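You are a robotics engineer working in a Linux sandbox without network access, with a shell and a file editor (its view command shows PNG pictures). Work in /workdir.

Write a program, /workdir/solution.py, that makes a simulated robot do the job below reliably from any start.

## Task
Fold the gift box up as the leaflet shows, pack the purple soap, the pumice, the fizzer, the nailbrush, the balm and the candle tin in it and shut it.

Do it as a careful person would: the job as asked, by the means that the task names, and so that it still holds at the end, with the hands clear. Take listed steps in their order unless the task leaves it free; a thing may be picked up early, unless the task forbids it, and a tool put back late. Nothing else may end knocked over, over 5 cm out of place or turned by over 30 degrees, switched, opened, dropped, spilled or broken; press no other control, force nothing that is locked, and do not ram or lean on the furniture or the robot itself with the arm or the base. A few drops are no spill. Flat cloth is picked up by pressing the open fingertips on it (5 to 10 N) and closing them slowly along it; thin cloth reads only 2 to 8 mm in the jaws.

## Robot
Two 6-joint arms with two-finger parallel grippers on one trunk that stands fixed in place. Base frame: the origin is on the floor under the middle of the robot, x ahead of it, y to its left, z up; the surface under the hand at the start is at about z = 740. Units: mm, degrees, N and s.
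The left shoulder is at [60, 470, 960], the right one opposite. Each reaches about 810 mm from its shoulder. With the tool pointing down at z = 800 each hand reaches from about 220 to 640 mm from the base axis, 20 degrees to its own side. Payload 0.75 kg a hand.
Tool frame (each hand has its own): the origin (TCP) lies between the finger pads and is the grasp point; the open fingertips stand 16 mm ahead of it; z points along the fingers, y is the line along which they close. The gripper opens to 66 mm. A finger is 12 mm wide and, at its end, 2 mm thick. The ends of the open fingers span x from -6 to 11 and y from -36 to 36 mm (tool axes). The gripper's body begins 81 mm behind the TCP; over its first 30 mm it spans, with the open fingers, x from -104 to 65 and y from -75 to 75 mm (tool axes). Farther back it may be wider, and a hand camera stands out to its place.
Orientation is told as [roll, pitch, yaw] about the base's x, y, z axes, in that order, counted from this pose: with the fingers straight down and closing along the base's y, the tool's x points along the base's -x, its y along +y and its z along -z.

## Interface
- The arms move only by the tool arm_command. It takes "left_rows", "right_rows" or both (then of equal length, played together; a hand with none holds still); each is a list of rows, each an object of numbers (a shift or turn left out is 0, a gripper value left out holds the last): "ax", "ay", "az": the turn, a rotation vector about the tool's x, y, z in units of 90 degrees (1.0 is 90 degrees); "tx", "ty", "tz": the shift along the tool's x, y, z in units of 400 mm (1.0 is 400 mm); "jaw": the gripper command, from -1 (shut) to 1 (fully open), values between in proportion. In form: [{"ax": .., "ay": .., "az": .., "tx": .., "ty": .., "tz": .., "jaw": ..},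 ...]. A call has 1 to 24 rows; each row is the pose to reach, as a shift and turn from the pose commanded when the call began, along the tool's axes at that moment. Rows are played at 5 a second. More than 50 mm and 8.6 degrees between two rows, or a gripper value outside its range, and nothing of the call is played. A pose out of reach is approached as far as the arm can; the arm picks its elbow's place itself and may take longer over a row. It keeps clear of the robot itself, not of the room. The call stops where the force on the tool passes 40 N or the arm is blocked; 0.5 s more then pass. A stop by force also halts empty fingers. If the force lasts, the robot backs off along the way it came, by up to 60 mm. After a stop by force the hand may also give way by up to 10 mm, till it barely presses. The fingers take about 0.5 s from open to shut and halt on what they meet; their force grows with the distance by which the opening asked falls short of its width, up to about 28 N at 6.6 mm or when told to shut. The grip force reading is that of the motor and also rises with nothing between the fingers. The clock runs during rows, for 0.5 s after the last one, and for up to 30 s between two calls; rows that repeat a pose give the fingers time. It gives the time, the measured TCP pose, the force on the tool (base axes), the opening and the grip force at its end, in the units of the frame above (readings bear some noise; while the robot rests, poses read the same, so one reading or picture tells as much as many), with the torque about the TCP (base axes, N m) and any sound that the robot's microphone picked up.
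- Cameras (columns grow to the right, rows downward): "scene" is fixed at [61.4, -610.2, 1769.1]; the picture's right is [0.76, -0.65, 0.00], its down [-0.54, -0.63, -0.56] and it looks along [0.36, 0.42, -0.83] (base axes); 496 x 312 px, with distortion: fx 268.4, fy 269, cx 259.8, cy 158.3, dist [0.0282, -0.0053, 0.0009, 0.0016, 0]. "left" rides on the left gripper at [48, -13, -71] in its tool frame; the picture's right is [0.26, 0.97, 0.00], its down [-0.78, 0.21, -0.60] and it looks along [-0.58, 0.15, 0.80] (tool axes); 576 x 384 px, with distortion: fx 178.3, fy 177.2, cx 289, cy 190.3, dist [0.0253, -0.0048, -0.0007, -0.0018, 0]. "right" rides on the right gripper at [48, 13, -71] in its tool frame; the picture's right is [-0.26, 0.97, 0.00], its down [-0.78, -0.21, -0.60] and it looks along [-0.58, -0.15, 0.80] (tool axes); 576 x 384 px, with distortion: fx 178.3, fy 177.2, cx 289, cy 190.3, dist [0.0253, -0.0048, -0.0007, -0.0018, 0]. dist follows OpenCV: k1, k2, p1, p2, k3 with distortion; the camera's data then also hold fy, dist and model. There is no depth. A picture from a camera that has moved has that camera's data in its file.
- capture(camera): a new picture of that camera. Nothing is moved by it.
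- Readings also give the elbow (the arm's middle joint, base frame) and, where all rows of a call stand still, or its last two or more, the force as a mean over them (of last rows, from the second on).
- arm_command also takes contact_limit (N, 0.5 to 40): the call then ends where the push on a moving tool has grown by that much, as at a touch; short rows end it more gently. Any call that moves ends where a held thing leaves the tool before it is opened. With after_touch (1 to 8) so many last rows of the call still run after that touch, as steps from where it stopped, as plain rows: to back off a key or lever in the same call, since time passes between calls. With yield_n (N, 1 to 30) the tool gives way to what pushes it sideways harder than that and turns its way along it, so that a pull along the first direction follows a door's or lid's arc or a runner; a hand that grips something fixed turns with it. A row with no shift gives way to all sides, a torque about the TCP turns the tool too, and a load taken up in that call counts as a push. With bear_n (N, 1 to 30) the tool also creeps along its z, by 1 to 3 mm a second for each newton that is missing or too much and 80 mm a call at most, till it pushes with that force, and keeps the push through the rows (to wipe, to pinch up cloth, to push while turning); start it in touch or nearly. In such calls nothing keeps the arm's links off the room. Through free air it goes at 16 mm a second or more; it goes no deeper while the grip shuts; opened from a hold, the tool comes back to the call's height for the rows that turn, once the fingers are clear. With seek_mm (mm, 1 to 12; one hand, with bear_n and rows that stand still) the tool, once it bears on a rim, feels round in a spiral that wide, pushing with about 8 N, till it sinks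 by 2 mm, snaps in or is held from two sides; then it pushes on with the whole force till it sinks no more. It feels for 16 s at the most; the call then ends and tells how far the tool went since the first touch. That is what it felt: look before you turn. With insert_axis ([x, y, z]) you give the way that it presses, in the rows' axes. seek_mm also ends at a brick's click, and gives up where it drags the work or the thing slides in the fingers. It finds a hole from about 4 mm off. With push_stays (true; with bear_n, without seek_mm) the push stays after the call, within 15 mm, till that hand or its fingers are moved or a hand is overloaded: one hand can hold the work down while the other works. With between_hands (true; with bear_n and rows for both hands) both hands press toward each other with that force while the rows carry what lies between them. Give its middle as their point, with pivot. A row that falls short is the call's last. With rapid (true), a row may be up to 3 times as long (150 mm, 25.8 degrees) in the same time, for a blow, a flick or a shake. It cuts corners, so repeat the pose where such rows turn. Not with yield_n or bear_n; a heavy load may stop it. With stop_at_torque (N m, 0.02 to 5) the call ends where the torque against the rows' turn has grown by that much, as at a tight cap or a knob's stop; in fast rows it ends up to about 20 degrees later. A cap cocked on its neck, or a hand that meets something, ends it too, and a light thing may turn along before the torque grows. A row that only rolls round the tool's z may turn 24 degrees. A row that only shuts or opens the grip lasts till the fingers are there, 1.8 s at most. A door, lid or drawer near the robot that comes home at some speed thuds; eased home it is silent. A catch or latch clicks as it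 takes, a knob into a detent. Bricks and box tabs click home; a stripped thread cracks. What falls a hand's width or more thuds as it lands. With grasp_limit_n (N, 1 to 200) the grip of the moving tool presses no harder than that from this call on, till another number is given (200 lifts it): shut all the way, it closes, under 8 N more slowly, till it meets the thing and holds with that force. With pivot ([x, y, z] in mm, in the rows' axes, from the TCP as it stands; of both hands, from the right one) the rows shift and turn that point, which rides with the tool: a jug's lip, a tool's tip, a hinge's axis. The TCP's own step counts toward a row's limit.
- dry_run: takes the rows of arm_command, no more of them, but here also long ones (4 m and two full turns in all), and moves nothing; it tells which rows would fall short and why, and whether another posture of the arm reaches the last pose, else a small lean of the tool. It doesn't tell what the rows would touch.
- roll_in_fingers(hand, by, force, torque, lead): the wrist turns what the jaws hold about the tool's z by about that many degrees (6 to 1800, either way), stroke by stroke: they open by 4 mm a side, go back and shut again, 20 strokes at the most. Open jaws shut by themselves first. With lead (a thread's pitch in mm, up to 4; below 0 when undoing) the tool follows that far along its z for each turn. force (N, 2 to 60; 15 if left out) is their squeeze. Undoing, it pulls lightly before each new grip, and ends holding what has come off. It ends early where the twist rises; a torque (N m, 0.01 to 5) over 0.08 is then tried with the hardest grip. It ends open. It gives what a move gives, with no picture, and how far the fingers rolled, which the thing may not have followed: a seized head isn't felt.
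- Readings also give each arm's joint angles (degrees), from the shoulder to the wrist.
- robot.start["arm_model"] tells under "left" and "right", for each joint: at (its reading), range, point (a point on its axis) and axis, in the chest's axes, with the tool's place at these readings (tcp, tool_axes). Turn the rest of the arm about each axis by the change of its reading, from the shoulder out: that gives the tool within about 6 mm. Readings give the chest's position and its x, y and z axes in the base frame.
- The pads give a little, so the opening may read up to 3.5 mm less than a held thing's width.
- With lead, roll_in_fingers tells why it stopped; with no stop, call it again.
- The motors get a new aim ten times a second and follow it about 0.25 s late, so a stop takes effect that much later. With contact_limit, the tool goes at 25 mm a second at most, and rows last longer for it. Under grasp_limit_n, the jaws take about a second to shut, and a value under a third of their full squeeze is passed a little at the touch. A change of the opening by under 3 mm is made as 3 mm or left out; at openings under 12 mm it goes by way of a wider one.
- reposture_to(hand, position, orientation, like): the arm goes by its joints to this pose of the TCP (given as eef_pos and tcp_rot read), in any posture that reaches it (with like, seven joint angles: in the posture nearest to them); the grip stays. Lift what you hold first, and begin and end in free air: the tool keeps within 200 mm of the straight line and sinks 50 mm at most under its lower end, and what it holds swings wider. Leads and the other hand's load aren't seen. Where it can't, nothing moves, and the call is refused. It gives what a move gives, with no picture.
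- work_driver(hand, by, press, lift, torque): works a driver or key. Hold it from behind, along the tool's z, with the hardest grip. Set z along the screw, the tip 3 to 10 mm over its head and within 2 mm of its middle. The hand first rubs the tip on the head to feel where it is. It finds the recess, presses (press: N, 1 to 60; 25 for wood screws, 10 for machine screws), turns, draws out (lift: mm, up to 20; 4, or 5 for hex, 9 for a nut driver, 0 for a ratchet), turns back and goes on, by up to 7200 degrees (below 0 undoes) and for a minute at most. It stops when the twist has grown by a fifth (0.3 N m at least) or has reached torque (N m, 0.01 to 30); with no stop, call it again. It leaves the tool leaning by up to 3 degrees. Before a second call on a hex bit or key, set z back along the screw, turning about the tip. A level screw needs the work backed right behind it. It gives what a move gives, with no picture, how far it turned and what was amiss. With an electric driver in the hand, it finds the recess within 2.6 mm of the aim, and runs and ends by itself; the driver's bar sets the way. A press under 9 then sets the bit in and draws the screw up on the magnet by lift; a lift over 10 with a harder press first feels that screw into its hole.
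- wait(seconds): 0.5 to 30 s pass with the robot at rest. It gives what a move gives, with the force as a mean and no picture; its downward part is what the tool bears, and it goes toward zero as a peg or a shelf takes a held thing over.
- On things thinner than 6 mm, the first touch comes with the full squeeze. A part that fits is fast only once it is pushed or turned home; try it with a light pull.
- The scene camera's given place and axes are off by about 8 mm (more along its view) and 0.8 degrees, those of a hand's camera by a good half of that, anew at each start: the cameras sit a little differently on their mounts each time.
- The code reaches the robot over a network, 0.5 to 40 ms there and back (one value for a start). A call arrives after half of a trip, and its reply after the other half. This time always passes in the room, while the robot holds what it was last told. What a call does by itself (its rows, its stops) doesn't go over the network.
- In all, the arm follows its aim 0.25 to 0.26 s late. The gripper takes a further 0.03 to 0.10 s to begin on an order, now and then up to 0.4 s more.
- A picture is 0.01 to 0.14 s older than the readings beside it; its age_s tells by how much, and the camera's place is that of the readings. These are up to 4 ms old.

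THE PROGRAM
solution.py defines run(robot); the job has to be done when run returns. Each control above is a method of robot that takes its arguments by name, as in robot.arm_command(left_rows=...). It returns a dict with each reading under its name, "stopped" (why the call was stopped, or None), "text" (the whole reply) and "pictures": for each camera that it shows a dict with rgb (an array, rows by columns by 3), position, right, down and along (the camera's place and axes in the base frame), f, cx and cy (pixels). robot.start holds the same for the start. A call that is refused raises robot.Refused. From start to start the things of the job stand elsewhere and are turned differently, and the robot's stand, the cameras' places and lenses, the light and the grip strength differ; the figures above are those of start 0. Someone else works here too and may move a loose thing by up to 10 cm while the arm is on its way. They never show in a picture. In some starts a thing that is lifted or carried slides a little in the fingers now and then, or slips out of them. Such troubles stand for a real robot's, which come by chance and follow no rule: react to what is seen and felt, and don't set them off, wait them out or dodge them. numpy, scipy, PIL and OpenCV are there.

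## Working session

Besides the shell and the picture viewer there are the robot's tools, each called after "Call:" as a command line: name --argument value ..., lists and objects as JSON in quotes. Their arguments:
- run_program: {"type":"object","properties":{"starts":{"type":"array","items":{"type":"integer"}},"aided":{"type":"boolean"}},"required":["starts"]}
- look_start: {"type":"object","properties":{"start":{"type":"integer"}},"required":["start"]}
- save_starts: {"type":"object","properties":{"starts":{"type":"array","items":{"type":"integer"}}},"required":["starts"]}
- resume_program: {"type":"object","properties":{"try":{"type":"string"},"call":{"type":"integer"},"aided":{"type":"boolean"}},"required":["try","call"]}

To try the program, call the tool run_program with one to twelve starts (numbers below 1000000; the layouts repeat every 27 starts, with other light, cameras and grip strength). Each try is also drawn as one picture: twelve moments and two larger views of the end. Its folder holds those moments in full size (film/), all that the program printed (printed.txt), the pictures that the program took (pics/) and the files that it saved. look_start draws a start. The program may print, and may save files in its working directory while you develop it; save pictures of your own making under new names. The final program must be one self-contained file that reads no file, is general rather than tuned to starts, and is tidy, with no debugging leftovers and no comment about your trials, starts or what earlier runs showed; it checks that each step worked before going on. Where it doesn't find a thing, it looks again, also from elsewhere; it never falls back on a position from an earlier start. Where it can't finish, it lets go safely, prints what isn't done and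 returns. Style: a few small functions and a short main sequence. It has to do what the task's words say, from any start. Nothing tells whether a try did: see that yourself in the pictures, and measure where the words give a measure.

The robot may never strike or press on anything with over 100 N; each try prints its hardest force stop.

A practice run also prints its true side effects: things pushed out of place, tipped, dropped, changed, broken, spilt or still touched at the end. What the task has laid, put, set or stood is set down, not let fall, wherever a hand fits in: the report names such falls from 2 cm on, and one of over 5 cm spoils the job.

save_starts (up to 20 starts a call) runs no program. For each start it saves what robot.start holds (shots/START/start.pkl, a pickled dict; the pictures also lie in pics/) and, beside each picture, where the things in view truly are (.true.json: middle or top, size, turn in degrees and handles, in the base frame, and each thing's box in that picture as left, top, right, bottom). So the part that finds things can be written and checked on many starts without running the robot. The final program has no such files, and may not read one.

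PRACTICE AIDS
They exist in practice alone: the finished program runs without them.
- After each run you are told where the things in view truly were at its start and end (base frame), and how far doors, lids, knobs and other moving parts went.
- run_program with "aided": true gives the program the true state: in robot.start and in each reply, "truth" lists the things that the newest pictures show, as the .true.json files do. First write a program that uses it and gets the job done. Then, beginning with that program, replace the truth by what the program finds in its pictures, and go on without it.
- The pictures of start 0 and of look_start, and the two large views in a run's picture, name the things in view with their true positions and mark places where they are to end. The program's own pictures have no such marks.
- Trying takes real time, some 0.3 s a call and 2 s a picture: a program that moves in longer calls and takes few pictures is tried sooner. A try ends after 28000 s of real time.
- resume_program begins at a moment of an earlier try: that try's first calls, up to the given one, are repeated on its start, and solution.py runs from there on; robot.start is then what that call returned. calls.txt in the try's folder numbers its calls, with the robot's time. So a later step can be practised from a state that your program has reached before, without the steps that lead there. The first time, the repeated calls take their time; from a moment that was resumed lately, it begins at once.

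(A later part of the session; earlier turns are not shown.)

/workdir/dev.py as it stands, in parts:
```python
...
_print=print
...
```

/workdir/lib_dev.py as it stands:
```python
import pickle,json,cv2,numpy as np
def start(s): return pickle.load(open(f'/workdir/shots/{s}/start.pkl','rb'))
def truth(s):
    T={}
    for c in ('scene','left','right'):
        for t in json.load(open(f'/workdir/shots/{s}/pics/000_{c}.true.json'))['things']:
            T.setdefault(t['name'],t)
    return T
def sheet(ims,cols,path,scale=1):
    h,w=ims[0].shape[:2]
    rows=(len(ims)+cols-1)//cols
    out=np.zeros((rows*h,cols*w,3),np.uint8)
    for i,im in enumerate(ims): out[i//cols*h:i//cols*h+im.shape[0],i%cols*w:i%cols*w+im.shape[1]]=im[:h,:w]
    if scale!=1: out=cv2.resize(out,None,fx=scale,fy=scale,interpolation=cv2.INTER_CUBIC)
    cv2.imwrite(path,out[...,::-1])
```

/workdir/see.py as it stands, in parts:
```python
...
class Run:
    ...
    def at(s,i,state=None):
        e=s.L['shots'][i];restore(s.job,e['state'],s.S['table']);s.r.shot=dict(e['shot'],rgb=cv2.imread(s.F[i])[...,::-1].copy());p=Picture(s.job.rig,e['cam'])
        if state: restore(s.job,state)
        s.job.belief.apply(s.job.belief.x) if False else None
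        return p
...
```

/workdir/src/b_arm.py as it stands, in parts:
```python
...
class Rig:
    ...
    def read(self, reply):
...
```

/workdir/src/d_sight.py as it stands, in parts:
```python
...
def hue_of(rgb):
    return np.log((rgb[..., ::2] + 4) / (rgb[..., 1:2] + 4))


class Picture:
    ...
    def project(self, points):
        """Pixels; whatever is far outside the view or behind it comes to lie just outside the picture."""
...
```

```bash
cd /workdir; cat src/c_box.py; cat dev.py; cat see.py; cat vw.py
```

```text
# ---------------------------------------------------------------- the box

# Box frame: x across the blank, y toward the lid, z up; the origin is under the middle of the floor.
# A panel has a parent, the middle of its crease, the heading away from that crease, and its outline when flat.
CARD = 3.0


def both_halves(half):
    return half + [(-x, y) for x, y in half[::-1]]


PANELS = {
    "floor": (None, (0, 0), 0, both_halves([(86.5, -91.5), (86.5, 91.5)])),
    "front": ("floor", (0, -91.5), -90, both_halves([(89, -142.5), (86.5, -91.5)])),
    "rim": ("front", (0, -142.5), -90, both_halves([(84.6, -149.4), (84.6, -142.5)])),
    "inner": ("rim", (0, -149.4), -90, both_halves(
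        [(31, -199.3), (32, -202.3), (65, -202.3), (66, -199.3), (83, -199.3), (84.6, -149.4)])),
    "back": ("floor", (0, 91.5), 90, both_halves([(86.5, 91.5), (88, 142.5)])),
    "lid": ("back", (0, 142.5), 90, both_halves([(82, 142.5), (82, 315.6)])),
    "flap": ("lid", (0, 315.6), 90, both_halves([(77, 315.6), (66, 358)])),
}
for mark, s in (("+", 1), ("-", -1)):
    WING = [(82, 148.5), (100, 155.5), (110, 167), (118, 180), (124.5, 195), (124.5, 293), (82, 310)]
    EAR = [(90, 88.3), (135.7, 88.3), (135.7, 128), (127, 146.3), (90, 146.3)]
    PANELS["side" + mark] = ("floor", (86.5 * s, 0), 90 - 90 * s,
                             [(x * s, y) for x, y in [(86.5, -88.3), (137.7, -88.3), (137.7, 88.3), (86.5, 88.3)]])
    PANELS["wing" + mark] = ("lid", (82 * s, 245), 90 - 90 * s, [(x * s, y) for x, y in WING])
    PANELS["back ear" + mark] = ("side" + mark, (113 * s, 88.3), 90, [(x * s, y) for x, y in EAR])
    PANELS["front ear" + mark] = ("side" + mark, (113 * s, -88.3), -90, [(x * s, -y) for x, y in EAR])


def flat_crease(name):
    """A frame on the crease of the flat blank, with x away from the crease."""
    return pose(rz(PANELS[name][2]), (*PANELS[name][1], CARD / 2))


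def reach_of(name):
    """How far the middle of a panel's edge is from its crease."""
    return tf(inv(flat_crease(name)), [(x, y, 0) for x, y in PANELS[name][3]])[:, 0].max() - 3 * (name == "inner")


class Box:
    """Where the box lies and how far each crease is bent."""

    def __init__(self, place):
        self.place = place
        self.angle = dict.fromkeys(PANELS, 0.0)

    def altered(self, angles=(), place=None):
        other = Box(self.place if place is None else place)
        other.angle = {**self.angle, **dict(angles)}
        return other

    def panel(self, name):
        """Carries a point of the flat blank to where it is now."""
        if name == "floor":
            return self.place
        return self.crease(name) @ pose(ry(-self.angle[name])) @ inv(flat_crease(name))

    def crease(self, name):
        return self.panel(PANELS[name][0]) @ flat_crease(name)

    def corners(self):
        return [tf(self.panel(name), [(x, y, CARD / 2) for x, y in PANELS[name][3]]) for name in PANELS]

    def point(self, x, y, z):
        return tf(self.place, (x, y, z))

    def yaw(self):
        return heading(self.place[:3, 0])

"""dev harness: loads src/*.py into one namespace, logs belief against truth"""
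import glob,pickle,sys,time,copy,traceback,os
import numpy as np
np.set_printoptions(precision=1,suppress=True,linewidth=250)
SPY=None
def short(a):
    if isinstance(a,np.ndarray) and a.shape==(4,4): return '(%.0f,%.0f,%.0f)'%(a[0,3],a[1,3],heading(a[:3,0]))
    if isinstance(a,(float,np.floating)): return '%.2f'%a if abs(a)<1 else '%.0f'%a
    if isinstance(a,(tuple,list)): return '('+','.join(map(short,a))+')'
    return str(a)
_print=print
def print(*a,**k):
    if not (a and a[0]=='Mishap:'): _print(*a,**k)
def note(*a):
    if SPY: SPY.say(' '.join(map(short,a)))
for f in sorted(glob.glob(os.environ.get('SRC','/workdir/src')+'/*.py')): exec(compile(open(f).read(),f,'exec'))
TRUE={'front wall':'front','wall top':'rim','inner wall':'inner','back wall':'back','lid':'lid','lid flap':'flap'}
for a,m in (('left','-'),('right','+')):
    TRUE.update({a+' side':'side'+m,a+' lid wing':'wing'+m,a+' back ear':'back ear'+m,a+' front ear':'front ear'+m})
def abbr(k): return k.replace('front ear','fe').replace('back ear','be').replace('side','s').replace('wing','w')
def dump(job):
    r=job.rig
    return pickle.dumps(dict(arms={k:a.__dict__ for k,a in r.arms.items()},rig=dict(ceiling=r.ceiling,clicks=r.clicks),box=job.box.__dict__,belief=dict(x=job.belief.x,cover=job.belief.cover,rivals=[tuple(r) for r in job.belief.rivals]),job={k:{n:tuple(i) for n,i in v.items()} if k=='shapes' else v for k,v in job.__dict__.items() if k not in('rig','box','belief')}))
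def restore(job,b,table=None):
    d=pickle.loads(b)
    for k,a in d['arms'].items(): job.rig.arms[k].__dict__.update(a)
    job.rig.__dict__.update(d['rig']);job.box.__dict__.update(d['box']);job.belief.__dict__.update(d['belief']);job.__dict__.update(d['job'])
    job.belief.rivals=[Rival(*r) for r in d['belief'].get('rivals',[(job.belief.x,job.belief.cover)])]
    job.shapes={k:Item(*v) for k,v in job.__dict__.get('shapes',ITEMS).items()}
    if table: job.rig.table=Table.__new__(Table);job.rig.table.__dict__.update(table)
class Spy:
    def __init__(s,robot):
        s._r=robot;s.start=robot.start;s.Refused=getattr(robot,'Refused',Exception);s.n=0;s.marks={};s.fits=[];s.things={};s.ang={};s.fresh=set();s.trace=[];s.clock=0;s.job=None;s.npic=0;s.f=open('log.txt','w');s.last='';s.take(robot.start)
    def say(s,t): s.f.write('%4d %4.0f %s\n'%(s.n,s.clock,t));s.f.flush()
    def take(s,r):
        if 'clock' in r: s.clock=r['clock']
        if r.get('truth'):
            s.fresh=set()
            for t in r['truth']:
                n=t['name'].replace('gift box ','');s.things[n]=t;s.fresh.add(TRUE.get(n,n))
                if n in TRUE: s.ang[TRUE[n]]=t["now"]
        for l in r.get('text','').split('\n'):
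            if 'heard' in l: s.say('! '+l[:150])
    def __getattr__(s,name):
        def call(**kw):
            r=getattr(s._r,name)(**kw);s.n+=1;s.take(r)
            if 'clock' in r and s.job: s.trace.append((s.n,name,{k:np.r_[a.aim,a.bias,a.offset,a.flex] for k,a in s.job.rig.arms.items()},{k:v for k,v in r.items() if k not in('pictures','truth','text')}))
            if name=='capture':
                s.npic+=1;c=kw['camera'];r['pictures'][c]['index']=s.npic;p=r['pictures'][c]
                s.shots[s.npic]=dict(cam=c,call=s.n,shot={k:v for k,v in p.items() if k!='rgb'},ang=dict(s.ang),fresh=set(s.fresh),things=dict(s.things),state=dump(s.job))
            return r
        return call
    def place(s):
        b=s.things.get('gift box');return on_table(*b['centre'][:2],b['yaw']) if b else np.eye(4)
    def truth(s):
        b=s.things.get('gift box',{})
        return '%s%s%s '%('' if 'gift box' in s.fresh else '?',short(s.place()),' tilt%s'%b['tilt'] if b.get('tilt') else '')+' '.join('%s=%.0f'%(abbr(k),v) for k,v in s.ang.items() if abs(v)>1.5 and k in s.fresh)
    def save(s):
        t=s.job.rig.table
        pickle.dump(dict(marks=s.marks,table=t and t.__dict__),open('states.pkl','wb'));pickle.dump(dict(shots=s.shots,fits=s.fits,trace=s.trace),open('log.pkl','wb'))
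def mark(job,what):
    s=SPY;s.marks[s.n]=(what,dump(job),dict(s.ang),dict(s.things));s.last=what
    s.say('== %s | box %s %s'%(what,short(job.box.place),' '.join('%s=%.0f'%(abbr(k),v) for k,v in job.box.angle.items() if abs(v)>1.5)))
def load(arm,tip): return np.linalg.lstsq(arm.compliance(arm.q,tip),arm.aim+arm.bias-arm.q,rcond=None)[0]
def peek(job,side,tag):
    s=SPY;s.capture(camera=side);a=job.rig.arms[side];F=s.place();tip=fingertip()
    s.say('peek %s #%d %s | %s p%s e%s L%s w%.1f'%(tag,s.npic,s.truth(),side,tf(inv(F)@a.now(),tip).round(0),F[:3,:3].T@(tf(a.now(),tip)-tf(a.goal(),tip)),F[:3,:3].T@load(a,tip),a.width))
_fit=Belief.fit
def fit(B,picture,fingers=False):
    s=SPY
    if not s: return _fit(B,picture,fingers)
    before=dump(s.job);ok=_fit(B,picture,fingers);i=picture.shot.get('index',0);who=sys._getframe(1).f_code.co_name
    s.fits.append(dict(index=i,state=before,fingers=fingers,ok=ok,who=who,after=dump(s.job)))
    e=s.shots[i];b=e['things'].get('gift box');sd=np.sqrt(np.diag(B.cover));o='fit %s #%d %s %s%s %s'%(who,i,picture.arm.side[0],'ok' if ok else 'BAD',' BAFFLED'*int(B.baffled),max(B.last)[1:])
    if not fingers and b:
        T=on_table(*b['centre'][:2],b['yaw']);o+=' err%s%s%s'%(short(on_table(*(B.box.place-T)[:2,3],B.box.yaw()-b['yaw'])),'' if 'gift box' in e['fresh'] else '?',' tilt%s'%b['tilt'] if b.get('tilt') else '')
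        for k in NAMES[1:]:
            d=B.box.angle[k]-e['ang'].get(k,0)
            if k in s.job.creases or (abs(d)>4 and k in e['fresh']): o+=' %s=%.0f~%.1f/%.0f%s'%(abbr(k),B.box.angle[k],sd[B.ANGLES+NAMES.index(k)-1],e['ang'].get(k,0),'' if k in e['fresh'] else '?')
    if len(B.rivals)>1 and s.job.creases: o+=' R'+' '.join('%.0f:%.0f'%(r.x[B.ANGLES+NAMES.index(s.job.creases[0])-1],r.tally-B.rivals[0].tally) for r in B.rivals[1:])
    s.say(o);return ok
Belief.fit=fit
_spot=Job.spot
def spot(job,name,pictures,*least):
    global note
    keep=note;seen=[];note=lambda *a:seen.append(a) if a[0]=='spot' else keep(*a)
    try: ok=_spot(job,name,pictures,*least)
    finally: note=keep
    s=SPY;t=s.things.get(name);b=max([a for a in seen if not ok or a[3] is job.items[name]],key=lambda a:a[2])
    s.say('spot %s %s %.2f %s #%d true %s%s%s'%(name,'ok' if ok else 'BAD',b[2],short(b[3]),s.npic,t and short(on_table(*t['centre'][:2],t['yaw'])),'' if name in s.fresh else '?',t and ' z%.0f tilt%s'%(t['centre'][2],t.get('tilt'))))
    return ok
Job.spot=spot
def session(steps=None,resume=None):
    def run(robot):
        global SPY
        s=SPY=Spy(robot);s.shots={}
        if resume: s.start=dict(s.start,pictures=pickle.load(open('/workdir/shots/0/start.pkl','rb'))['pictures'])
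        job=s.job=Job(s);t0=time.process_time()
        if resume and resume[0]:
            d=pickle.load(open('/workdir/runs/%s/states.pkl'%resume[0],'rb'));s.n=resume[1];what,b,ang,things=d['marks'][max(k for k in d['marks'] if k<=s.n)];restore(job,b,d['table']);s.ang={**ang,**s.ang};s.things={**things,**s.things}
            if s.n not in d['marks']:
                for n,_,A,_ in pickle.load(open('/workdir/runs/%s/log.pkl'%resume[0],'rb'))['trace']:
                    for k,a in job.rig.arms.items():
                        if n<=s.n: a.aim,a.bias,a.offset,a.flex=A[k].reshape(4,6);a.told=a.command();a.jaw=s.start[k+'_width']
            clicks=job.rig.clicks;job.rig.read(s.start);job.rig.clicks=clicks
        try:
            for step in steps or STEPS: step(job)
            print('DONE',end=' ')
        except Exception as e:
            s.say(traceback.format_exc()[-900:]);print('FAILED at',s.last,':',repr(e)[:100],end=' ')
        try: steps or job.rig.free();steps or job.rig.travel()
        except Exception as e: s.say(repr(e))
        print('t=%.0f cpu=%.0f'%(s.clock,time.process_time()-t0));s.save()
    return run
"""offline perception harness"""
exec(open('/workdir/dev.py').read())
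from lib_dev import sheet,start
from vw import files_of
class Rep:
    def __init__(s): s.start=start(0)
    def capture(s,camera): return dict(pictures={camera:s.shot})
class Run:
    def __init__(s,run):
        s.run=run.replace('.','_start');s.L=pickle.load(open('/workdir/runs/%s/log.pkl'%s.run,'rb'));s.S=pickle.load(open('/workdir/runs/%s/states.pkl'%s.run,'rb'));s.F=files_of(s.run);s.r=Rep();s.job=Job(s.r)
    def at(s,i,state=None):
        e=s.L['shots'][i];restore(s.job,e['state'],s.S['table']);s.r.shot=dict(e['shot'],rgb=cv2.imread(s.F[i])[...,::-1].copy());p=Picture(s.job.rig,e['cam'])
        if state: restore(s.job,state)
        s.job.belief.apply(s.job.belief.x) if False else None
        return p
def draw(p,box=None,text='',pts=()):
    im=p.shot['rgb'].copy();im[p.clear<.5]=im[p.clear<.5]//2+np.uint8([0,30,0])
    if box:
        E=p.box_edges(box)
        for q in p.project(E[0]) if len(E[0]) else []: cv2.circle(im,tuple(np.int32(q+.5)),1,(0,255,255),-1)
    for P in pts: cv2.polylines(im,[np.int32(p.project(P))],True,(255,255,0),1)
    im=cv2.rotate(im,cv2.ROTATE_180);cv2.putText(im,text,(5,375),0,.6,(255,255,0),1);return im
"""vw.py run picture-numbers [cols scale]"""
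import sys,glob,os
from lib_dev import *
def files_of(run): return [None]+sorted((f for f in glob.glob('/workdir/runs/'+run+'/pics/*.png') if not os.path.basename(f).startswith('000_')),key=lambda f:int(os.path.basename(f).split('_')[0]))
if __name__=='__main__':
  ims=[]
  for part in sys.argv[1].split('+'):
    run,ix=part.split(':');F=files_of(run if '_' in run else run.replace('.','_start'))
    for i in eval('['+ix+']'):
      im=cv2.rotate(cv2.imread(F[i])[...,::-1],cv2.ROTATE_180)
      im=(255*(im/255.)**.8).astype(np.uint8);cv2.putText(im,'%s #%d %s'%(run,i,os.path.basename(F[i])[:-4]),(5,378),0,.6,(255,255,0),1);ims.append(im)
  sheet(ims,int(sys.argv[2]) if len(sys.argv)>2 else 3,'v/a.png',float(sys.argv[3]) if len(sys.argv)>3 else 0.75)
```

```bash
cd /workdir; tail -32 runs/080_start314/log.txt | cut -c1-210; python3 vw.py 080.314:156,157,158,160,162,164 3 0.8
```

```text
 732 1256 set left -4 short 7.9 w 38.2
 736 1260 fit pack #149 l ok (102, 11) err(5,-1,-0) front=85~1.2/90
 736 1260 spot balm ok 0.71 (449,108,0) #149 true (448,108,43) z752 tilt0
 737 1265 == pack nailbrush | box (397,79,176) front=85 rim=86 inner=92 back=29 flap=78 s+=88 w+=93 be+=90 fe+=89 s-=90 w-=89 be-=89 fe-=90
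 737 1265 no room no hand gets there
 739 1268 score ((30,left),(25,right))
 744 1277 fit check #150 l ok (45, 1) err(5,-1,-1) front=85~1.2/90 s+=88~1.3/89
 747 1283 stand side+ left (0,0,1,22) level 0.0 w 1.8
 752 1292 fit review #151 l ok (24, 0) err(4,1,-1) front=85~2.3/90 flap=78~3.3/66 s+=89~7.9/89
 756 1299 fit review #152 l ok (51, 4) err(4,1,-1) front=85~2.1/90 flap=77~3.2/66 s+=90~2.3/89?
 757 1299 fit review #153 r ok (88, 10) err(3,0,-0) front=85~1.8/90 s+=90~1.6/89?
 757 1299 == pack nailbrush | box (403,2,-176) front=85 rim=87 inner=92 back=27 flap=68 s+=90 w+=92 be+=90 fe+=89 s-=90 w-=88 be-=89 fe-=90
 757 1299 score ((21,right))
 759 1302 spot nailbrush ok 0.84 (622,-492,114) #154 true (617,-495,-65) z751 tilt0
 765 1310 take nailbrush right (-90,0,0) level 0.1 w 29.0
 767 1317 slip left
 767 1317 slip right
 769 1320 fit pack #155 r ok (64, 2) err(4,2,-1) front=85~1.8/90
 769 1320 TROUBLE the nailbrush is not held well
 799 1351 spot nailbrush BAD 0.51 (238,-625,93) #168 true (274,-279,-117) z754 tilt110
 799 1351 Traceback (most recent call last):
  File "<string>", line 104, in run
  File "/workdir/src/h_main.py", line 121, in pack_things
    work_on_item(job, "pack", name, lambda: is_packed(job, name), pack)
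    ~~~~~~~~~~~~^^^^^^^^^^^^^^^^^^^^^^^^^^^^^^^^^^^^^^^^^^^^^^^^^^^^^^^
  File "/workdir/src/h_main.py", line 52, in work_on_item
    job.seek(name)
    ~~~~~~~~^^^^^^
  File "/workdir/src/e_look.py", line 106, in seek
    raise Trouble("the %s is not to be seen" % name)
<run_path>.Trouble: the nailbrush is not to be seen
```

View /workdir/v/a.png

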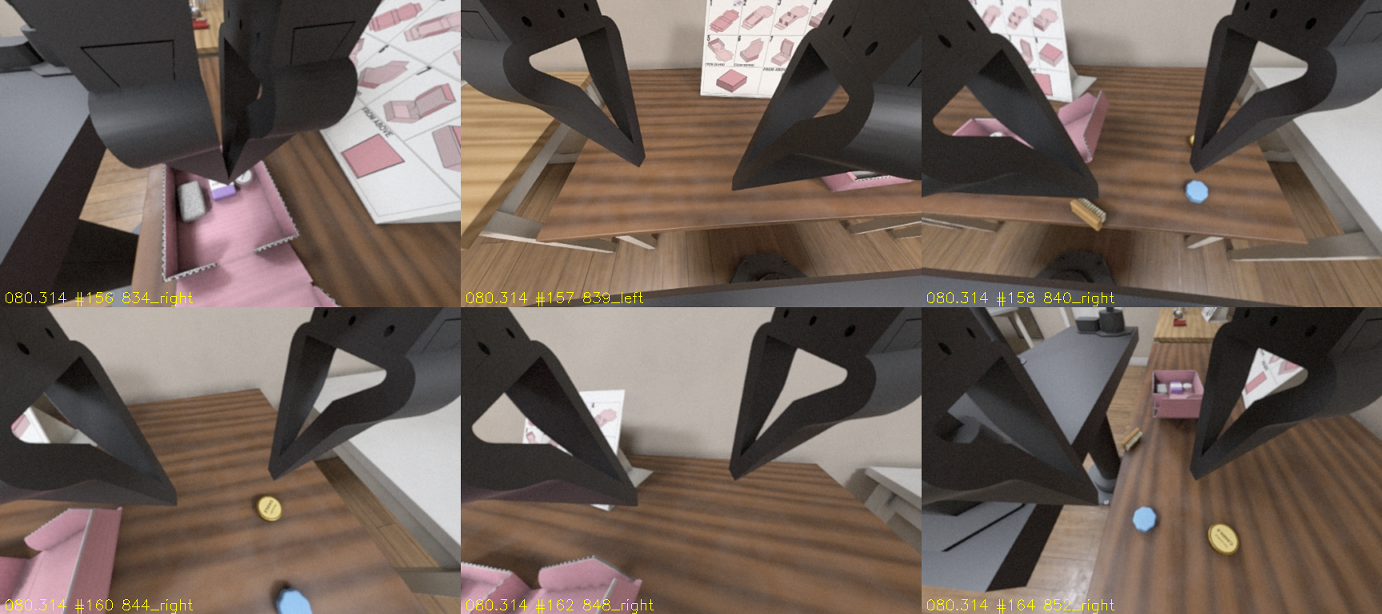

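```bash
cd /workdir; for d in runs/0[6-8]*; do if [ -f $d/log.txt ]; then n=$(grep -c " take " $d/log.txt); s=$(grep -c "slip" $d/log.txt); h=$(grep -c "not held" $d/log.txt); if [ $n -gt 0 ]; then echo -n "$(basename $d):$n/$s/$h  "; fi; fi; done; echo; grep -B3 -A3 "not held" runs/0[6-8]*/log.txt | cut -c1-170 | sed 's/runs\///; s/\/log.txt//' | head -70; grep -l "not held" runs/07*/printed.txt
```

```text
070_start0:7/0/0  070_start12:11/0/0  070_start18:5/2/0  070_start19:4/0/0  070_start22:1/0/0  070_start26:3/0/0  070_start9:4/0/0  073_start54:3/8/0  073_start55:12/12/1  073_start56:11/12/1  073_start63:10/12/0  073_start67:11/12/1  073_start71:5/8/0  073_start72:11/10/0  073_start75:13/18/2  073_start76:5/0/4  073_start80:10/12/1  074_start103:10/10/0  074_start130:11/10/1  074_start57:11/12/0  074_start58:10/10/0  074_start60:10/8/0  074_start61:9/14/1  074_start62:10/10/0  074_start64:10/10/0  074_start65:9/14/0  074_start68:12/12/2  074_start78:11/14/1  074_start98:5/0/0  080_start279:4/0/0  080_start293:12/14/1  080_start301:12/14/2  080_start304:9/8/0  080_start307:11/6/1  080_start310:11/12/0  080_start311:11/8/1  080_start313:10/8/0  080_start314:9/8/1  080_start317:8/16/0  080_start321:11/14/1  080_start322:5/2/0  
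073_start55- 709 1241 score ((12,right))
073_start55- 713 1248 spot fizzer ok 0.82 (330,-423,0) #127 true (334,-420,-132) z749 tilt0
073_start55- 719 1257 take fizzer right (0,0,0) level -0.8 w 0.0
073_start55: 719 1257 TROUBLE the fizzer is not held well
073_start55- 723 1262 spot fizzer ok 0.86 (313,-484,0) #128 true (319,-481,-130) z749 tilt0
073_start55- 723 1262 == pack fizzer | box (409,-4,-3) front=85 rim=89 inner=92 back=32 flap=78 s+=89 w+=90 be+=89 fe+=88 s-=89 w-=91 be-=87 fe-=89
073_start55- 723 1262 score ((12,right))
--
073_start56- 588 1019 slip left
073_start56- 588 1019 slip right
073_start56- 591 1028 fit pack #115 l ok (34, 0) err(2,3,1)
073_start56: 591 1028 TROUBLE the pumice is not held well
073_start56- 605 1043 spot pumice ok 0.88 (433,472,9) #119 true (436,469,8) z750 tilt0
073_start56- 605 1043 == pack pumice | box (404,-3,-3) front=86 rim=88 inner=92 back=33 flap=79 s+=89 w+=92 be+=90 fe+=80 s-=90 w-=93 be-=87 fe-=90
073_start56- 605 1043 score ((9,left))
--
073_start67- 116  149 score ((94,left))
073_start67- 119  158 spot pumice ok 0.89 (444,426,30) #25 true (445,433,-151) z750 tilt0
073_start67- 125  167 take pumice left (90,0,0) level 2.0 w 0.0
073_start67: 125  167 TROUBLE the pumice is not held well
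073_start67- 136  180 spot pumice ok 0.84 (538,435,27) #29 true (539,441,-151) z750 tilt0
073_start67- 136  180 == prise up a side | box (440,15,15) 
073_start67- 136  180 score ((14,left))
--
073_start75- 120  173 slip right
073_start75- 121  173 slip left
073_start75- 121  173 slip right
073_start75: 122  174 TROUBLE the purple soap is not held well
073_start75- 134  187 spot purple soap ok 0.78 (305,398,138) #30 true (308,396,140) z750 tilt0
073_start75- 134  187 == put aside purple soap | box (370,-7,-23) 
073_start75- 134  187 score ((90,left))
--
073_start75- 634 1111 slip left
073_start75- 634 1111 slip right
073_start75- 636 1115 fit pack #117 l ok (47, 23) err(-6,-0,-1)
073_start75: 636 1115 TROUBLE the purple soap is not held well
073_start75- 645 1126 spot purple soap ok 0.82 (265,366,117) #119 true (268,365,119) z750 tilt0
073_start75- 645 1126 == pack purple soap | box (408,-2,-4) front=88 rim=85 inner=92 back=31 flap=79 s+=88 w+=92 be+=89 fe+=90 s-=89 w-=91 be-=89 fe-=89
073_start75- 645 1126 score ((80,left))
--
073_start76-  97  108 score ((76,left))
073_start76-  99  111 spot pumice ok 0.45 (234,256,27) #39 true (659,154,66) z750 tilt0
073_start76- 105  120 take pumice left (90,20,0) level -3.0 w 0.0
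073_start76: 105  120 TROUBLE the pumice is not held well
073_start76- 142  160 spot pumice ok 0.67 (238,240,30) #56 true (659,154,66) z750 tilt0
073_start76- 142  160 == put aside pumice | box (481,-2,16) 
073_start76- 142  160 score ((76,left))
073_start76- 144  163 spot pumice ok 0.43 (236,257,30) #57 true (659,154,66) z750 tilt0
073_start76- 150  172 take pumice left (90,20,0) level -3.5 w 0.0
073_start76: 150  172 TROUBLE the pumice is not held well
073_start76- 187  211 spot pumice ok 0.65 (239,241,30) #74 true (659,154,66) z750 tilt0
073_start76- 187  211 == put aside pumice | box (481,-2,16) 
073_start76- 187  211 score ((77,left))
073_start76- 189  214 spot pumice ok 0.48 (234,257,30) #75 true (659,154,66) z750 tilt0
073_start76- 195  224 take pumice left (90,20,0) level -1.7 w 0.0
073_start76: 195  224 TROUBLE the pumice is not held well
073_start76- 232  262 spot pumice ok 0.66 (239,241,30) #92 true (659,154,66) z750 tilt0
073_start76- 232  262 == put aside pumice | box (481,-2,16) 
073_start76- 232  262 score ((77,left))
073_start76- 234  266 spot pumice ok 0.45 (235,257,27) #93 true (659,154,66) z750 tilt0
073_start76- 240  275 take pumice left (90,20,0) level -3.1 w 0.0
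073_start76: 240  275 TROUBLE the pumice is not held well
073_start76- 277  314 spot pumice ok 0.67 (238,240,30) #110 true (659,154,66) z750 tilt0
073_start76- 277  314 == put aside pumice | box (481,-2,16) 
073_start76- 277  314 score ((76,left))
--
073_start80- 666 1150 take candle tin right (0,0,0) level 2.0 w 48.4
073_start80- 667 1152 slip left
073_start80- 667 1152 slip right
073_start80: 668 1152 TROUBLE the candle tin is not held well
runs/076_start271/printed.txt
runs/076_start285/printed.txt
runs/076_start286/printed.txt
runs/076_start295/printed.txt
```

```bash
cd /workdir; cat src/f_fold.py | sed -n 1,215p
```

```text
# ---------------------------------------------------------------- folding

TILTS, FLIPS = (-24, -12, 0, 12, 24), (1, -1)
SIDES, WINGS = ("side+", "side-"), ("wing+", "wing-")
PRISED = 13     # from this angle on, a finger gets behind a panel's edge


def on_arc(radius, angle, behind=CARD / 2):
    """In a crease's frame, a point just behind a panel that stands at this angle."""
    return ry(-angle) @ [radius, 0, -behind]


def across(box, name, point, along, lean, tilt, flip, tip, skew=0):
    """The pose of a hand set across a crease, with a fingertip at a point of the crease's frame."""
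    crease = box.crease(name)
    return tool_at(tf(crease, np.add(point, [0, along, 0])), straddling(heading(-crease[:3, 0]) + skew, lean, tilt, flip), tip)


def pinching(box, name, radius, along, tilt, flip, lead=0):
    """The pose of a hand that holds a panel by its faces; untilted, the fingers point at the crease."""
    F = box.crease(name) @ pose(ry(-box.angle[name]))
    R = F[:3, :3] @ ry(-lead) @ np.array([[0, 0, -1], [-1, 0, 0], [0, 1, 0]]) @ ry(tilt) @ rz(90 - 90 * flip)
    return tool_at(tf(F, (radius, along, 0)), R)


def behind(box, T, back=45, up=0):
    """A pose shifted toward the lid's end of the box, and up."""
    return pose(p=box.place[:3, :3] @ (0, back, up)) @ T


def awkward(way):
    return (way[0] / 20) ** 2 + 0.4 * abs(way[1])


def alongs(name):
    """Where along its crease a panel may be taken."""
    return (-60, -30, 0, 30, 60) if name.startswith("side") else (0,)


def hover(job, side, T, jaw):
    """Bring one hand over its work, with the other out of the way, and look."""
    job.rig.travel(jaw={side: jaw}, **{side: raised(T, 110)})
    job.rig.follow(side, [raised(T, 50)], 25)
    job.check(side)


def lever(job, *names):
    """Prise a flat panel, the handiest of these, off the table: one finger stands in its crease, the other lifts its edge."""
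    rig, box, trim = job.rig, job.box, 0

    def grip(name, lean, way):
        return across(box, name, (-6, 0, 0), way[0], lean + trim, *way[1:], fingertip(-way[2], reach_of(name) + 6))

    side, (name, way) = choose(rig, lambda side: [
        ([grip(name, -3, way), grip(name, 48, way), rig.arms[side].pressing(grip(name, 48, way), down(19))], awkward(way), OPEN, -35, (name, way))
        for name in names for way in itertools.product(alongs(name), TILTS, FLIPS)])
    arm, width = rig.arms[side], reach_of(name)
    tip = fingertip(-way[2], width + 6)
    job.expect([name], [20])
    hover(job, side, grip(name, 0, way), OPEN)
    for _ in range(5):
        level = rig.land(side, grip(name, -3.5, way), tip, 19, min(OPEN, width + 14))
        outward, before, lean = box.crease(name)[:3, 0], arm.now(), 0
        rig.follow(side, [(raised(grip(name, a, way), level), down(19)) for a in np.linspace(-3, -1, 5)], 12, tip, width - 14, 13)
        while lean < 48 and arm.width > width - 8 and arm.squeeze > 4:
            rig.follow(side, [(raised(grip(name, a, way), level), down(19) - 5 * outward) for a in lean + np.linspace(0, 12, 8)], 12, tip)
            lean += 12
        drift = (tf(arm.now(), fingertip()) - tf(before, fingertip())) @ outward
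        note("lever", name, side, way, "level %.1f lean %d w %.1f drift %.1f trim %.1f" % (level, lean, arm.width, drift, trim))
        bent = lean > 36 or (lean > 24 and arm.squeeze > 4)
        rig.follow(side, [raised(grip(name, lean, way), level + 4)], 12, tip)
        rig.follow(side, [raised(grip(name, lean + 2, way), level + h) for h in (8, 11, 13, 13, 13)], 12, tip, [arm.width, OPEN, OPEN], 200)
        rig.follow(side, [raised(grip(name, 0, way), level + 11)], 12, tip)
        rig.follow(side, [raised(grip(name, 0, way), 60)])
        if bent:
            return job.know({name: 19})
        trim += 1.5 * np.sign(drift) * (lean <= 12)
        job.check(side)


def fold_ways(box, name, places):
    """Ways to take a prised-up panel: where along it, the hand's tilt, which finger is behind, how deep."""
    depth = np.clip(reach_of(name) * np.sin(np.radians(box.angle[name])), 0, 22)
    return list(itertools.product(places, TILTS, FLIPS, [depth]))


def gripping(box, name, angle, way):
    """The upright hand that shuts on a panel at this angle, with the outer finger behind its edge."""
    width, (along, tilt, flip, depth) = reach_of(name), way
    gap = min(depth / np.tan(np.radians(angle)), width * np.cos(np.radians(angle)))
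    return across(box, name, on_arc(width, angle, 0) - [0, 0, depth], along, 0, tilt, flip, fingertip(flip, gap + CARD))


def gape(box, name):
    return OPEN if box.angle[name] < 65 else 34


def astride(box, name, way):
    """The upright, open hand with a panel between its fingers."""
    point = on_arc(reach_of(name), box.angle[name], 0) + [12, 0, -way[3]]
    return across(box, name, point, way[0], 0, *way[1:3], fingertip(way[2], gape(box, name)))


def leaning(box, name, lean, way, front=0):
    """The hand that holds a panel by its faces and leans it over, with the front wall raised so far."""
    point = on_arc(reach_of(name) - way[3], 90 + lean - np.clip(lean, 0, 6) - front, 0)
    return across(box.altered({"front": front}) if front else box, name, point, way[0], lean, *way[1:3], fingertip())


def must_pinch(job, side, name):
    if not 0.8 < job.rig.arms[side].width < 12:
        job.expect([name], *[[angle] for angle in range(-60 * ("ear" in name), 111, 22)])
        raise Trouble("the %s is not between the fingers" % name)


def stand_up(job, side, name, way):
    """Shut the fingers on a prised-up panel while rising, so that it stands up between them."""
    rig, box = job.rig, job.box
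    angle, tip, level = box.angle[name], fingertip(-way[2], OPEN), 0
    if angle < 25:
        level = rig.land(side, astride(box, name, way), tip, 0)
    else:
        rig.follow(side, [astride(box, name, way)])
    angles = np.degrees(np.arctan2(1, np.linspace(1 / np.tan(np.radians(angle)), 0, int(abs(90 - angle) / 8) + 3)))
    path = [raised(gripping(box, name, a, way), level + lift) for a, lift in zip(angles, np.linspace(1, 10, len(angles)))]
    rig.follow(side, path[:1] * 2 + path, tip=tip, jaw=[0], limit=22)
    rig.follow(side, path[-1:] * 2 + [raised(path[-1], -6)], limit=200)
    note("stand", name, side, way, "level %.1f w %.1f" % (level, rig.arms[side].width))
    must_pinch(job, side, name)
    return level


def fold(job, name):
    """Take a prised-up panel by its faces and lean it over, so that it springs back to nearly upright."""
    rig, box = job.rig, job.box
    side, way = choose(rig, lambda side: [([astride(box, name, way), leaning(box, name, 52, way)], awkward(way), OPEN, -20, way)
                                          for way in fold_ways(box, name, alongs(name))])
    job.expect([name], [48], [77])
    hover(job, side, astride(box, name, way), gape(box, name))
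    level = stand_up(job, side, name, way)
    rig.follow(side, [raised(leaning(box, name, a, way), level + 4 - a / 13) for a in np.linspace(0, 52, 6)])
    rig.wait(2)
    note("leant", name, "w %.1f" % rig.arms[side].width)
    must_pinch(job, side, name)
    rig.follow(side, [raised(leaning(box, name, a, way), level) for a in np.linspace(52, -5, 6)])
    rig.follow(side, [leaning(box, name, -5, way)] * 3 + [raised(leaning(box, name, -5, way), 55)], 25, jaw=[30])


def ironing(box, name, angle, way):
    """The shut, leaning hand that rests on a panel's edge with the back of a finger."""
    return across(box, name, on_arc(reach_of(name), angle), way[0], 48, *way[1:3], np.array([3.4, -8 * way[2], 2]))


def iron(job, name, end, press):
    """Press a standing panel far over by its edge: the push is nearly straight down, so the box stays put."""
    rig, box, start = job.rig, job.box, job.box.angle[name]
    side, way = choose(rig, lambda side: [([ironing(box, name, a, way) for a in (start, end)], awkward(way), 0, -10, way)
                                          for way in itertools.product(alongs(name), TILTS, FLIPS)])
    ears = [ear for ear in PANELS if PANELS[ear][0] == name]
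    job.expect([name] + ears, [88, -15, -15], [90, -33, -33], [112, -40, -40])
    rig.travel(jaw={side: 0}, **{side: raised(ironing(box, name, start, way), 60)})
    inward, tip = -box.crease(name)[:3, 0], np.array([3.4, -8 * way[2], 2])
    rig.follow(side, [raised(ironing(box, name, start, way), 6), (ironing(box, name, start, way), down(5) + inward)] + [
        (ironing(box, name, a, way), down(np.interp(a, [105, 135], [17, press])) + inward * np.interp(a, [100, 130], [5, 0]))
        for a in np.linspace(start, end, 14)], 12, tip)
    rig.wait(3)
    note("ironed", name, side, way, tf(inv(box.crease(name)) @ rig.arms[side].now(), tip))
    rig.follow(side, [ironing(box, name, a, way) for a in np.linspace(end, 90, 5)] + [raised(ironing(box, name, 90, way), 30)])


def carry(job, target):
    """Move the box along the table by a side wall, toward a place."""
    rig, box = job.rig, job.box

    def grips(name, way, share):
        return [leaning(box.altered(place=between(box.place, target, f)), name, 0, way) for f in np.linspace(0, share, 5)]

    side, (name, way, share) = choose(rig, lambda side: [
        ([astride(box, name, way)] + grips(name, way, share)[::2], awkward(way) + 90 * (1 - share), 40, 50, (name, way, share))
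        for name in SIDES if box.angle[name] > PRISED for way in fold_ways(box, name, alongs(name)) for share in (1, 0.5)])
    job.expect([name], [max(48, box.angle[name])])
    hover(job, side, astride(box, name, way), gape(box, name))
    level = stand_up(job, side, name, way)
    path = [raised(T, level) for T in grips(name, way, share)]
    rig.follow(side, [raised(T, 2) for T in path] + path[-1:])
    box.place = between(box.place, target, share)
    rig.follow(side, path[-1:] * 3, jaw=[gape(box, name)])
    rig.follow(side, [raised(path[-1], 50)], 25)


def slide(job, target):
    """Press the open fingertips on the middle of the flat blank and draw it along the table, toward a place."""
    rig, box = job.rig, job.box

    def stances(turn, tilt, share):
        places = [between(box.place, target, f) for f in np.linspace(0, share, 5)]
        return [tool_at(tf(place, (0, 55, CARD)), straddling(heading(place[:3, 0]) + turn, 0, tilt)) for place in places]

    side, (path, share) = choose(rig, lambda side: [
        (stances(*way), 0.4 * abs(way[1]) + 90 * (1 - way[2]), OPEN, 40, (stances(*way), way[2]))
        for way in itertools.product(range(0, 360, 30), TILTS, (1, 0.5))])
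    hover(job, side, path[0], OPEN)
    level = rig.land(side, path[0], fingertip(), 12)
    peek(job, side, "pressed")
    rig.follow(side, [(raised(T, level), down(12)) for T in path], 8)
    peek(job, side, "slid")
    box.place = between(box.place, target, share)
    let_go(job, side)


def take_places(job, options, spots, jaw, floor, press):
    """One hand comes to press the card down at one of the spots, the other over the start of its work."""
    rig, box = job.rig, job.box
```

```bash
cd /workdir; ls runs/080_start314 runs/080_start293; for s in 074_start130 074_start61 074_start68 074_start78 080_start293 080_start301 080_start307 080_start311 080_start321; do echo "--- $s"; grep -B4 -A2 "not held" runs/$s/log.txt | grep -v "slip right" | cut -c1-120; done
```

```text
runs/080_start293:
calls.txt
film
film.png
log.pkl
log.txt
pics
printed.txt
solution.py
states.pkl

runs/080_start314:
calls.txt
film
film.png
log.pkl
log.txt
pics
printed.txt
solution.py
states.pkl
--- 074_start130
  81  104 == put aside pumice | box (482,-1,16) 
  81  104 score ((-40,left))
  84  112 spot pumice ok 0.79 (661,153,72) #28 true (659,154,66) z750 tilt0
  90  123 take pumice left (102,20,23) level 0.8 w 0.0
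  90  123 TROUBLE the pumice is not held well
  94  127 spot pumice ok 0.77 (681,145,87) #29 true (678,146,80) z750 tilt0
  94  127 == put aside pumice | box (482,-1,16) 
--- 074_start61
 586 1033 == pack purple soap | box (407,-5,-3) front=89 rim=91 inner=91 back=31 flap=78 s+=88 w+=94 be+=90 fe+=92 s-=91
 586 1033 score ((10,left))
 589 1036 spot purple soap ok 0.77 (284,465,84) #121 true (298,465,-95) z750 tilt0
 595 1044 take purple soap left (-90,0,0) level 0.2 w 0.0
 595 1044 TROUBLE the purple soap is not held well
 614 1064 spot purple soap ok 0.77 (364,514,87) #129 true (377,516,-96) z750 tilt0
 614 1064 == pack purple soap | box (407,-5,-3) front=89 rim=91 inner=91 back=31 flap=78 s+=88 w+=94 be+=90 fe+=92 s-=91
--- 074_start68
 106  137 == put aside purple soap | box (434,-55,8) 
 106  137 score ((92,left))
 108  141 spot purple soap ok 0.78 (307,383,120) #28 true (297,384,118) z750 tilt0
 114  150 take purple soap left (90,0,0) level 0.3 w 0.0
 114  150 TROUBLE the purple soap is not held well
 125  164 spot purple soap ok 0.77 (371,394,117) #32 true (364,394,117) z750 tilt0
 125  164 == put aside purple soap | box (434,-55,8) 
--
 616 1082 spot pumice ok 0.82 (422,490,150) #123 true (411,490,-29) z750 tilt0
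 622 1090 take pumice left (-90,0,0) level -0.6 w 41.2
 623 1092 slip left
 624 1093 TROUBLE the pumice is not held well
 628 1097 spot pumice ok 0.89 (417,489,150) #124 true (409,488,-28) z750 tilt0
 628 1097 == pack pumice | box (400,-3,-4) front=87 rim=87 inner=92 back=33 flap=77 s+=87 w+=90 be+=87 fe+=87 s-=92 w-=9
--- 074_start78
 651 1114 spot purple soap ok 0.78 (555,516,18) #135 true (550,518,18) z750 tilt0
 657 1122 take purple soap left (-90,0,0) level -1.4 w 43.2
 658 1124 slip left
 659 1125 TROUBLE the purple soap is not held well
 663 1129 spot purple soap ok 0.82 (552,518,18) #136 true (548,519,18) z750 tilt0
 663 1129 == pack purple soap | box (384,68,179) front=89 rim=89 inner=91 back=26 flap=68 s+=90 w+=91 be+=87 fe+=89 s-=8
--- 080_start293
 730 1244 take candle tin right (0,0,0) level -3.1 w 48.2
 732 1249 slip left
 735 1256 fit pack #135 r ok (80, 28) err(-5,-2,-1) front=85~1.0/89 rim=91~6.9/86
 735 1256 TROUBLE the candle tin is not held well
 745 1267 spot candle tin ok 0.88 (557,-381,0) #138 true (562,-374,-26) z749 tilt0
 745 1267 == pack candle tin | box (410,-3,-4) front=85 rim=91 inner=92 back=31 flap=79 s+=89 w+=92 be+=91 fe+=89 s-=90 
--- 080_start301
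  68   78 == put aside purple soap | box (448,-90,4) 
  68   78 score ((88,left))
  70   83 spot purple soap ok 0.73 (580,232,117) #26 true (583,232,117) z750 tilt0
  76   94 take purple soap left (90,10,0) level -0.6 w 0.0
  76   94 TROUBLE the purple soap is not held well
 121  144 spot purple soap ok 0.75 (629,163,117) #47 true (633,162,117) z750 tilt0
 121  144 == put aside purple soap | box (448,-90,4) 
--
 124  154 spot purple soap ok 0.79 (629,163,120) #48 true (633,162,117) z750 tilt0
 130  164 take purple soap left (-90,-30,0) level -0.6 w 43.1
 132  168 slip left
 133  171 TROUBLE the purple soap is not held well
 162  202 spot purple soap ok 0.83 (580,240,159) #60 true (585,240,159) z750 tilt0
 162  202 == put aside purple soap | box (448,-90,4) 
--- 080_start307
 631 1122 == pack pumice | box (401,-2,-3) front=85 rim=89 inner=92 back=35 flap=78 s+=87 w+=92 be+=90 fe+=87 s-=91 w-=9
 631 1122 score ((11,left))
 633 1126 spot pumice ok 0.88 (482,515,12) #131 true (488,516,12) z750 tilt0
 639 1135 take pumice left (-90,0,0) level -1.1 w 0.0
 639 1135 TROUBLE the pumice is not held well
 643 1139 spot pumice ok 0.90 (414,579,12) #132 true (419,581,13) z750 tilt0
 643 1139 == pack pumice | box (401,-2,-3) front=85 rim=89 inner=92 back=35 flap=78 s+=87 w+=92 be+=90 fe+=87 s-=91 w-=9
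--- 080_start311
 642 1100 take purple soap left (-90,0,0) level -2.7 w 43.2
 644 1105 slip left
 647 1112 fit pack #129 l ok (51, 1) err(8,-0,0)
 647 1112 TROUBLE the purple soap is not held well
 660 1126 spot purple soap ok 0.84 (474,476,117) #133 true (466,476,118) z750 tilt0
 660 1126 == pack purple soap | box (409,-3,-4) front=86 rim=88 inner=92 back=31 flap=78 s+=89 w+=87 be+=90 fe+=89 s-=90
--- 080_start321
  70   83 == put aside pumice | box (345,85,-173) 
  70   83 score ((93,left))
  72   88 spot pumice ok 0.86 (446,328,12) #26 true (442,331,11) z750 tilt0
  78   96 take pumice left (90,0,0) level -0.3 w 0.0
  78   96 TROUBLE the pumice is not held well
  82  100 spot pumice ok 0.81 (510,255,0) #27 true (507,257,-6) z750 tilt0
  82  100 == put aside pumice | box (345,85,-173) 
```

```bash
cd /workdir; cat > /tmp/h1.py <<'E'
exec(open('/workdir/see.py').read())
R=Run('080.314');ims=[]
for i in (158,164,154):
    p=R.at(i)
    c={158:(274,-279,755),164:(274,-279,755),154:(617,-495,755)}[i]
    px=np.int32(p.project(np.array([c],float))[0]);_print(i,px,p.arm.card_hue)
    x,y=px;r=45
    crop=p.shot['rgb'][max(0,y-r):y+r,max(0,x-r):x+r]
    h=(hue_of(cv2.GaussianBlur(p.rgb,(0,0),.8))-p.arm.card_hue)[max(0,y-r):y+r,max(0,x-r):x+r]
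    a=np.uint8(np.clip((h[...,0]+.4)/.8*255,0,255));b=np.uint8(np.clip((h[...,1]+1.0)/1.0*255,0,255))
    ims+=[cv2.resize(m,(360,360),interpolation=cv2.INTER_NEAREST) for m in (crop,cv2.applyColorMap(a,cv2.COLORMAP_JET)[...,::-1],cv2.applyColorMap(b,cv2.COLORMAP_JET)[...,::-1])]
    if i==158:
        np.set_printoptions(precision=2)
        for yy in range(30,62,4): _print(' '.join('%5.2f/%5.2f'%tuple(h[yy,xx]) for xx in range(28,64,4)))
sheet(ims,3,'v/a.png',0.8)
E
python3 /tmp/h1.py
```

```text
158 [366 117] [0.3 0.1]
 0.03/-0.46  0.06/-0.65  0.01/-0.62  0.00/-0.59  0.01/-0.55  0.03/-0.43 -0.01/-0.41  0.03/-0.39  0.02/-0.42
-0.14/-0.31  0.03/-0.59 -0.04/-0.50 -0.02/-0.56  0.01/-0.59 -0.02/-0.48 -0.03/-0.35 -0.04/-0.24 -0.04/-0.26
-0.20/-0.28 -0.01/-0.52  0.00/-0.56 -0.04/-0.50 -0.03/-0.53  0.00/-0.59 -0.02/-0.53  0.01/-0.40 -0.02/-0.29
-0.21/-0.26 -0.16/-0.33 -0.02/-0.50  0.00/-0.57 -0.03/-0.53 -0.04/-0.52 -0.00/-0.60 -0.01/-0.56 -0.01/-0.46
-0.20/-0.26 -0.22/-0.26 -0.19/-0.29 -0.05/-0.48 -0.00/-0.57 -0.01/-0.55 -0.04/-0.50  0.00/-0.58  0.01/-0.59
-0.01/-0.40 -0.20/-0.27 -0.22/-0.26 -0.20/-0.28 -0.11/-0.39 -0.01/-0.54 -0.00/-0.57 -0.03/-0.52 -0.02/-0.55
 0.07/-0.46  0.06/-0.43 -0.12/-0.30 -0.21/-0.24 -0.21/-0.27 -0.16/-0.34 -0.03/-0.50 -0.01/-0.57 -0.03/-0.52
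 0.09/-0.45  0.07/-0.44  0.09/-0.47 -0.02/-0.41 -0.20/-0.27 -0.23/-0.27 -0.18/-0.30 -0.07/-0.45 -0.00/-0.55
164 [314 217] [0.28 0.09]
154 [295 111] [0.28 0.09]
```

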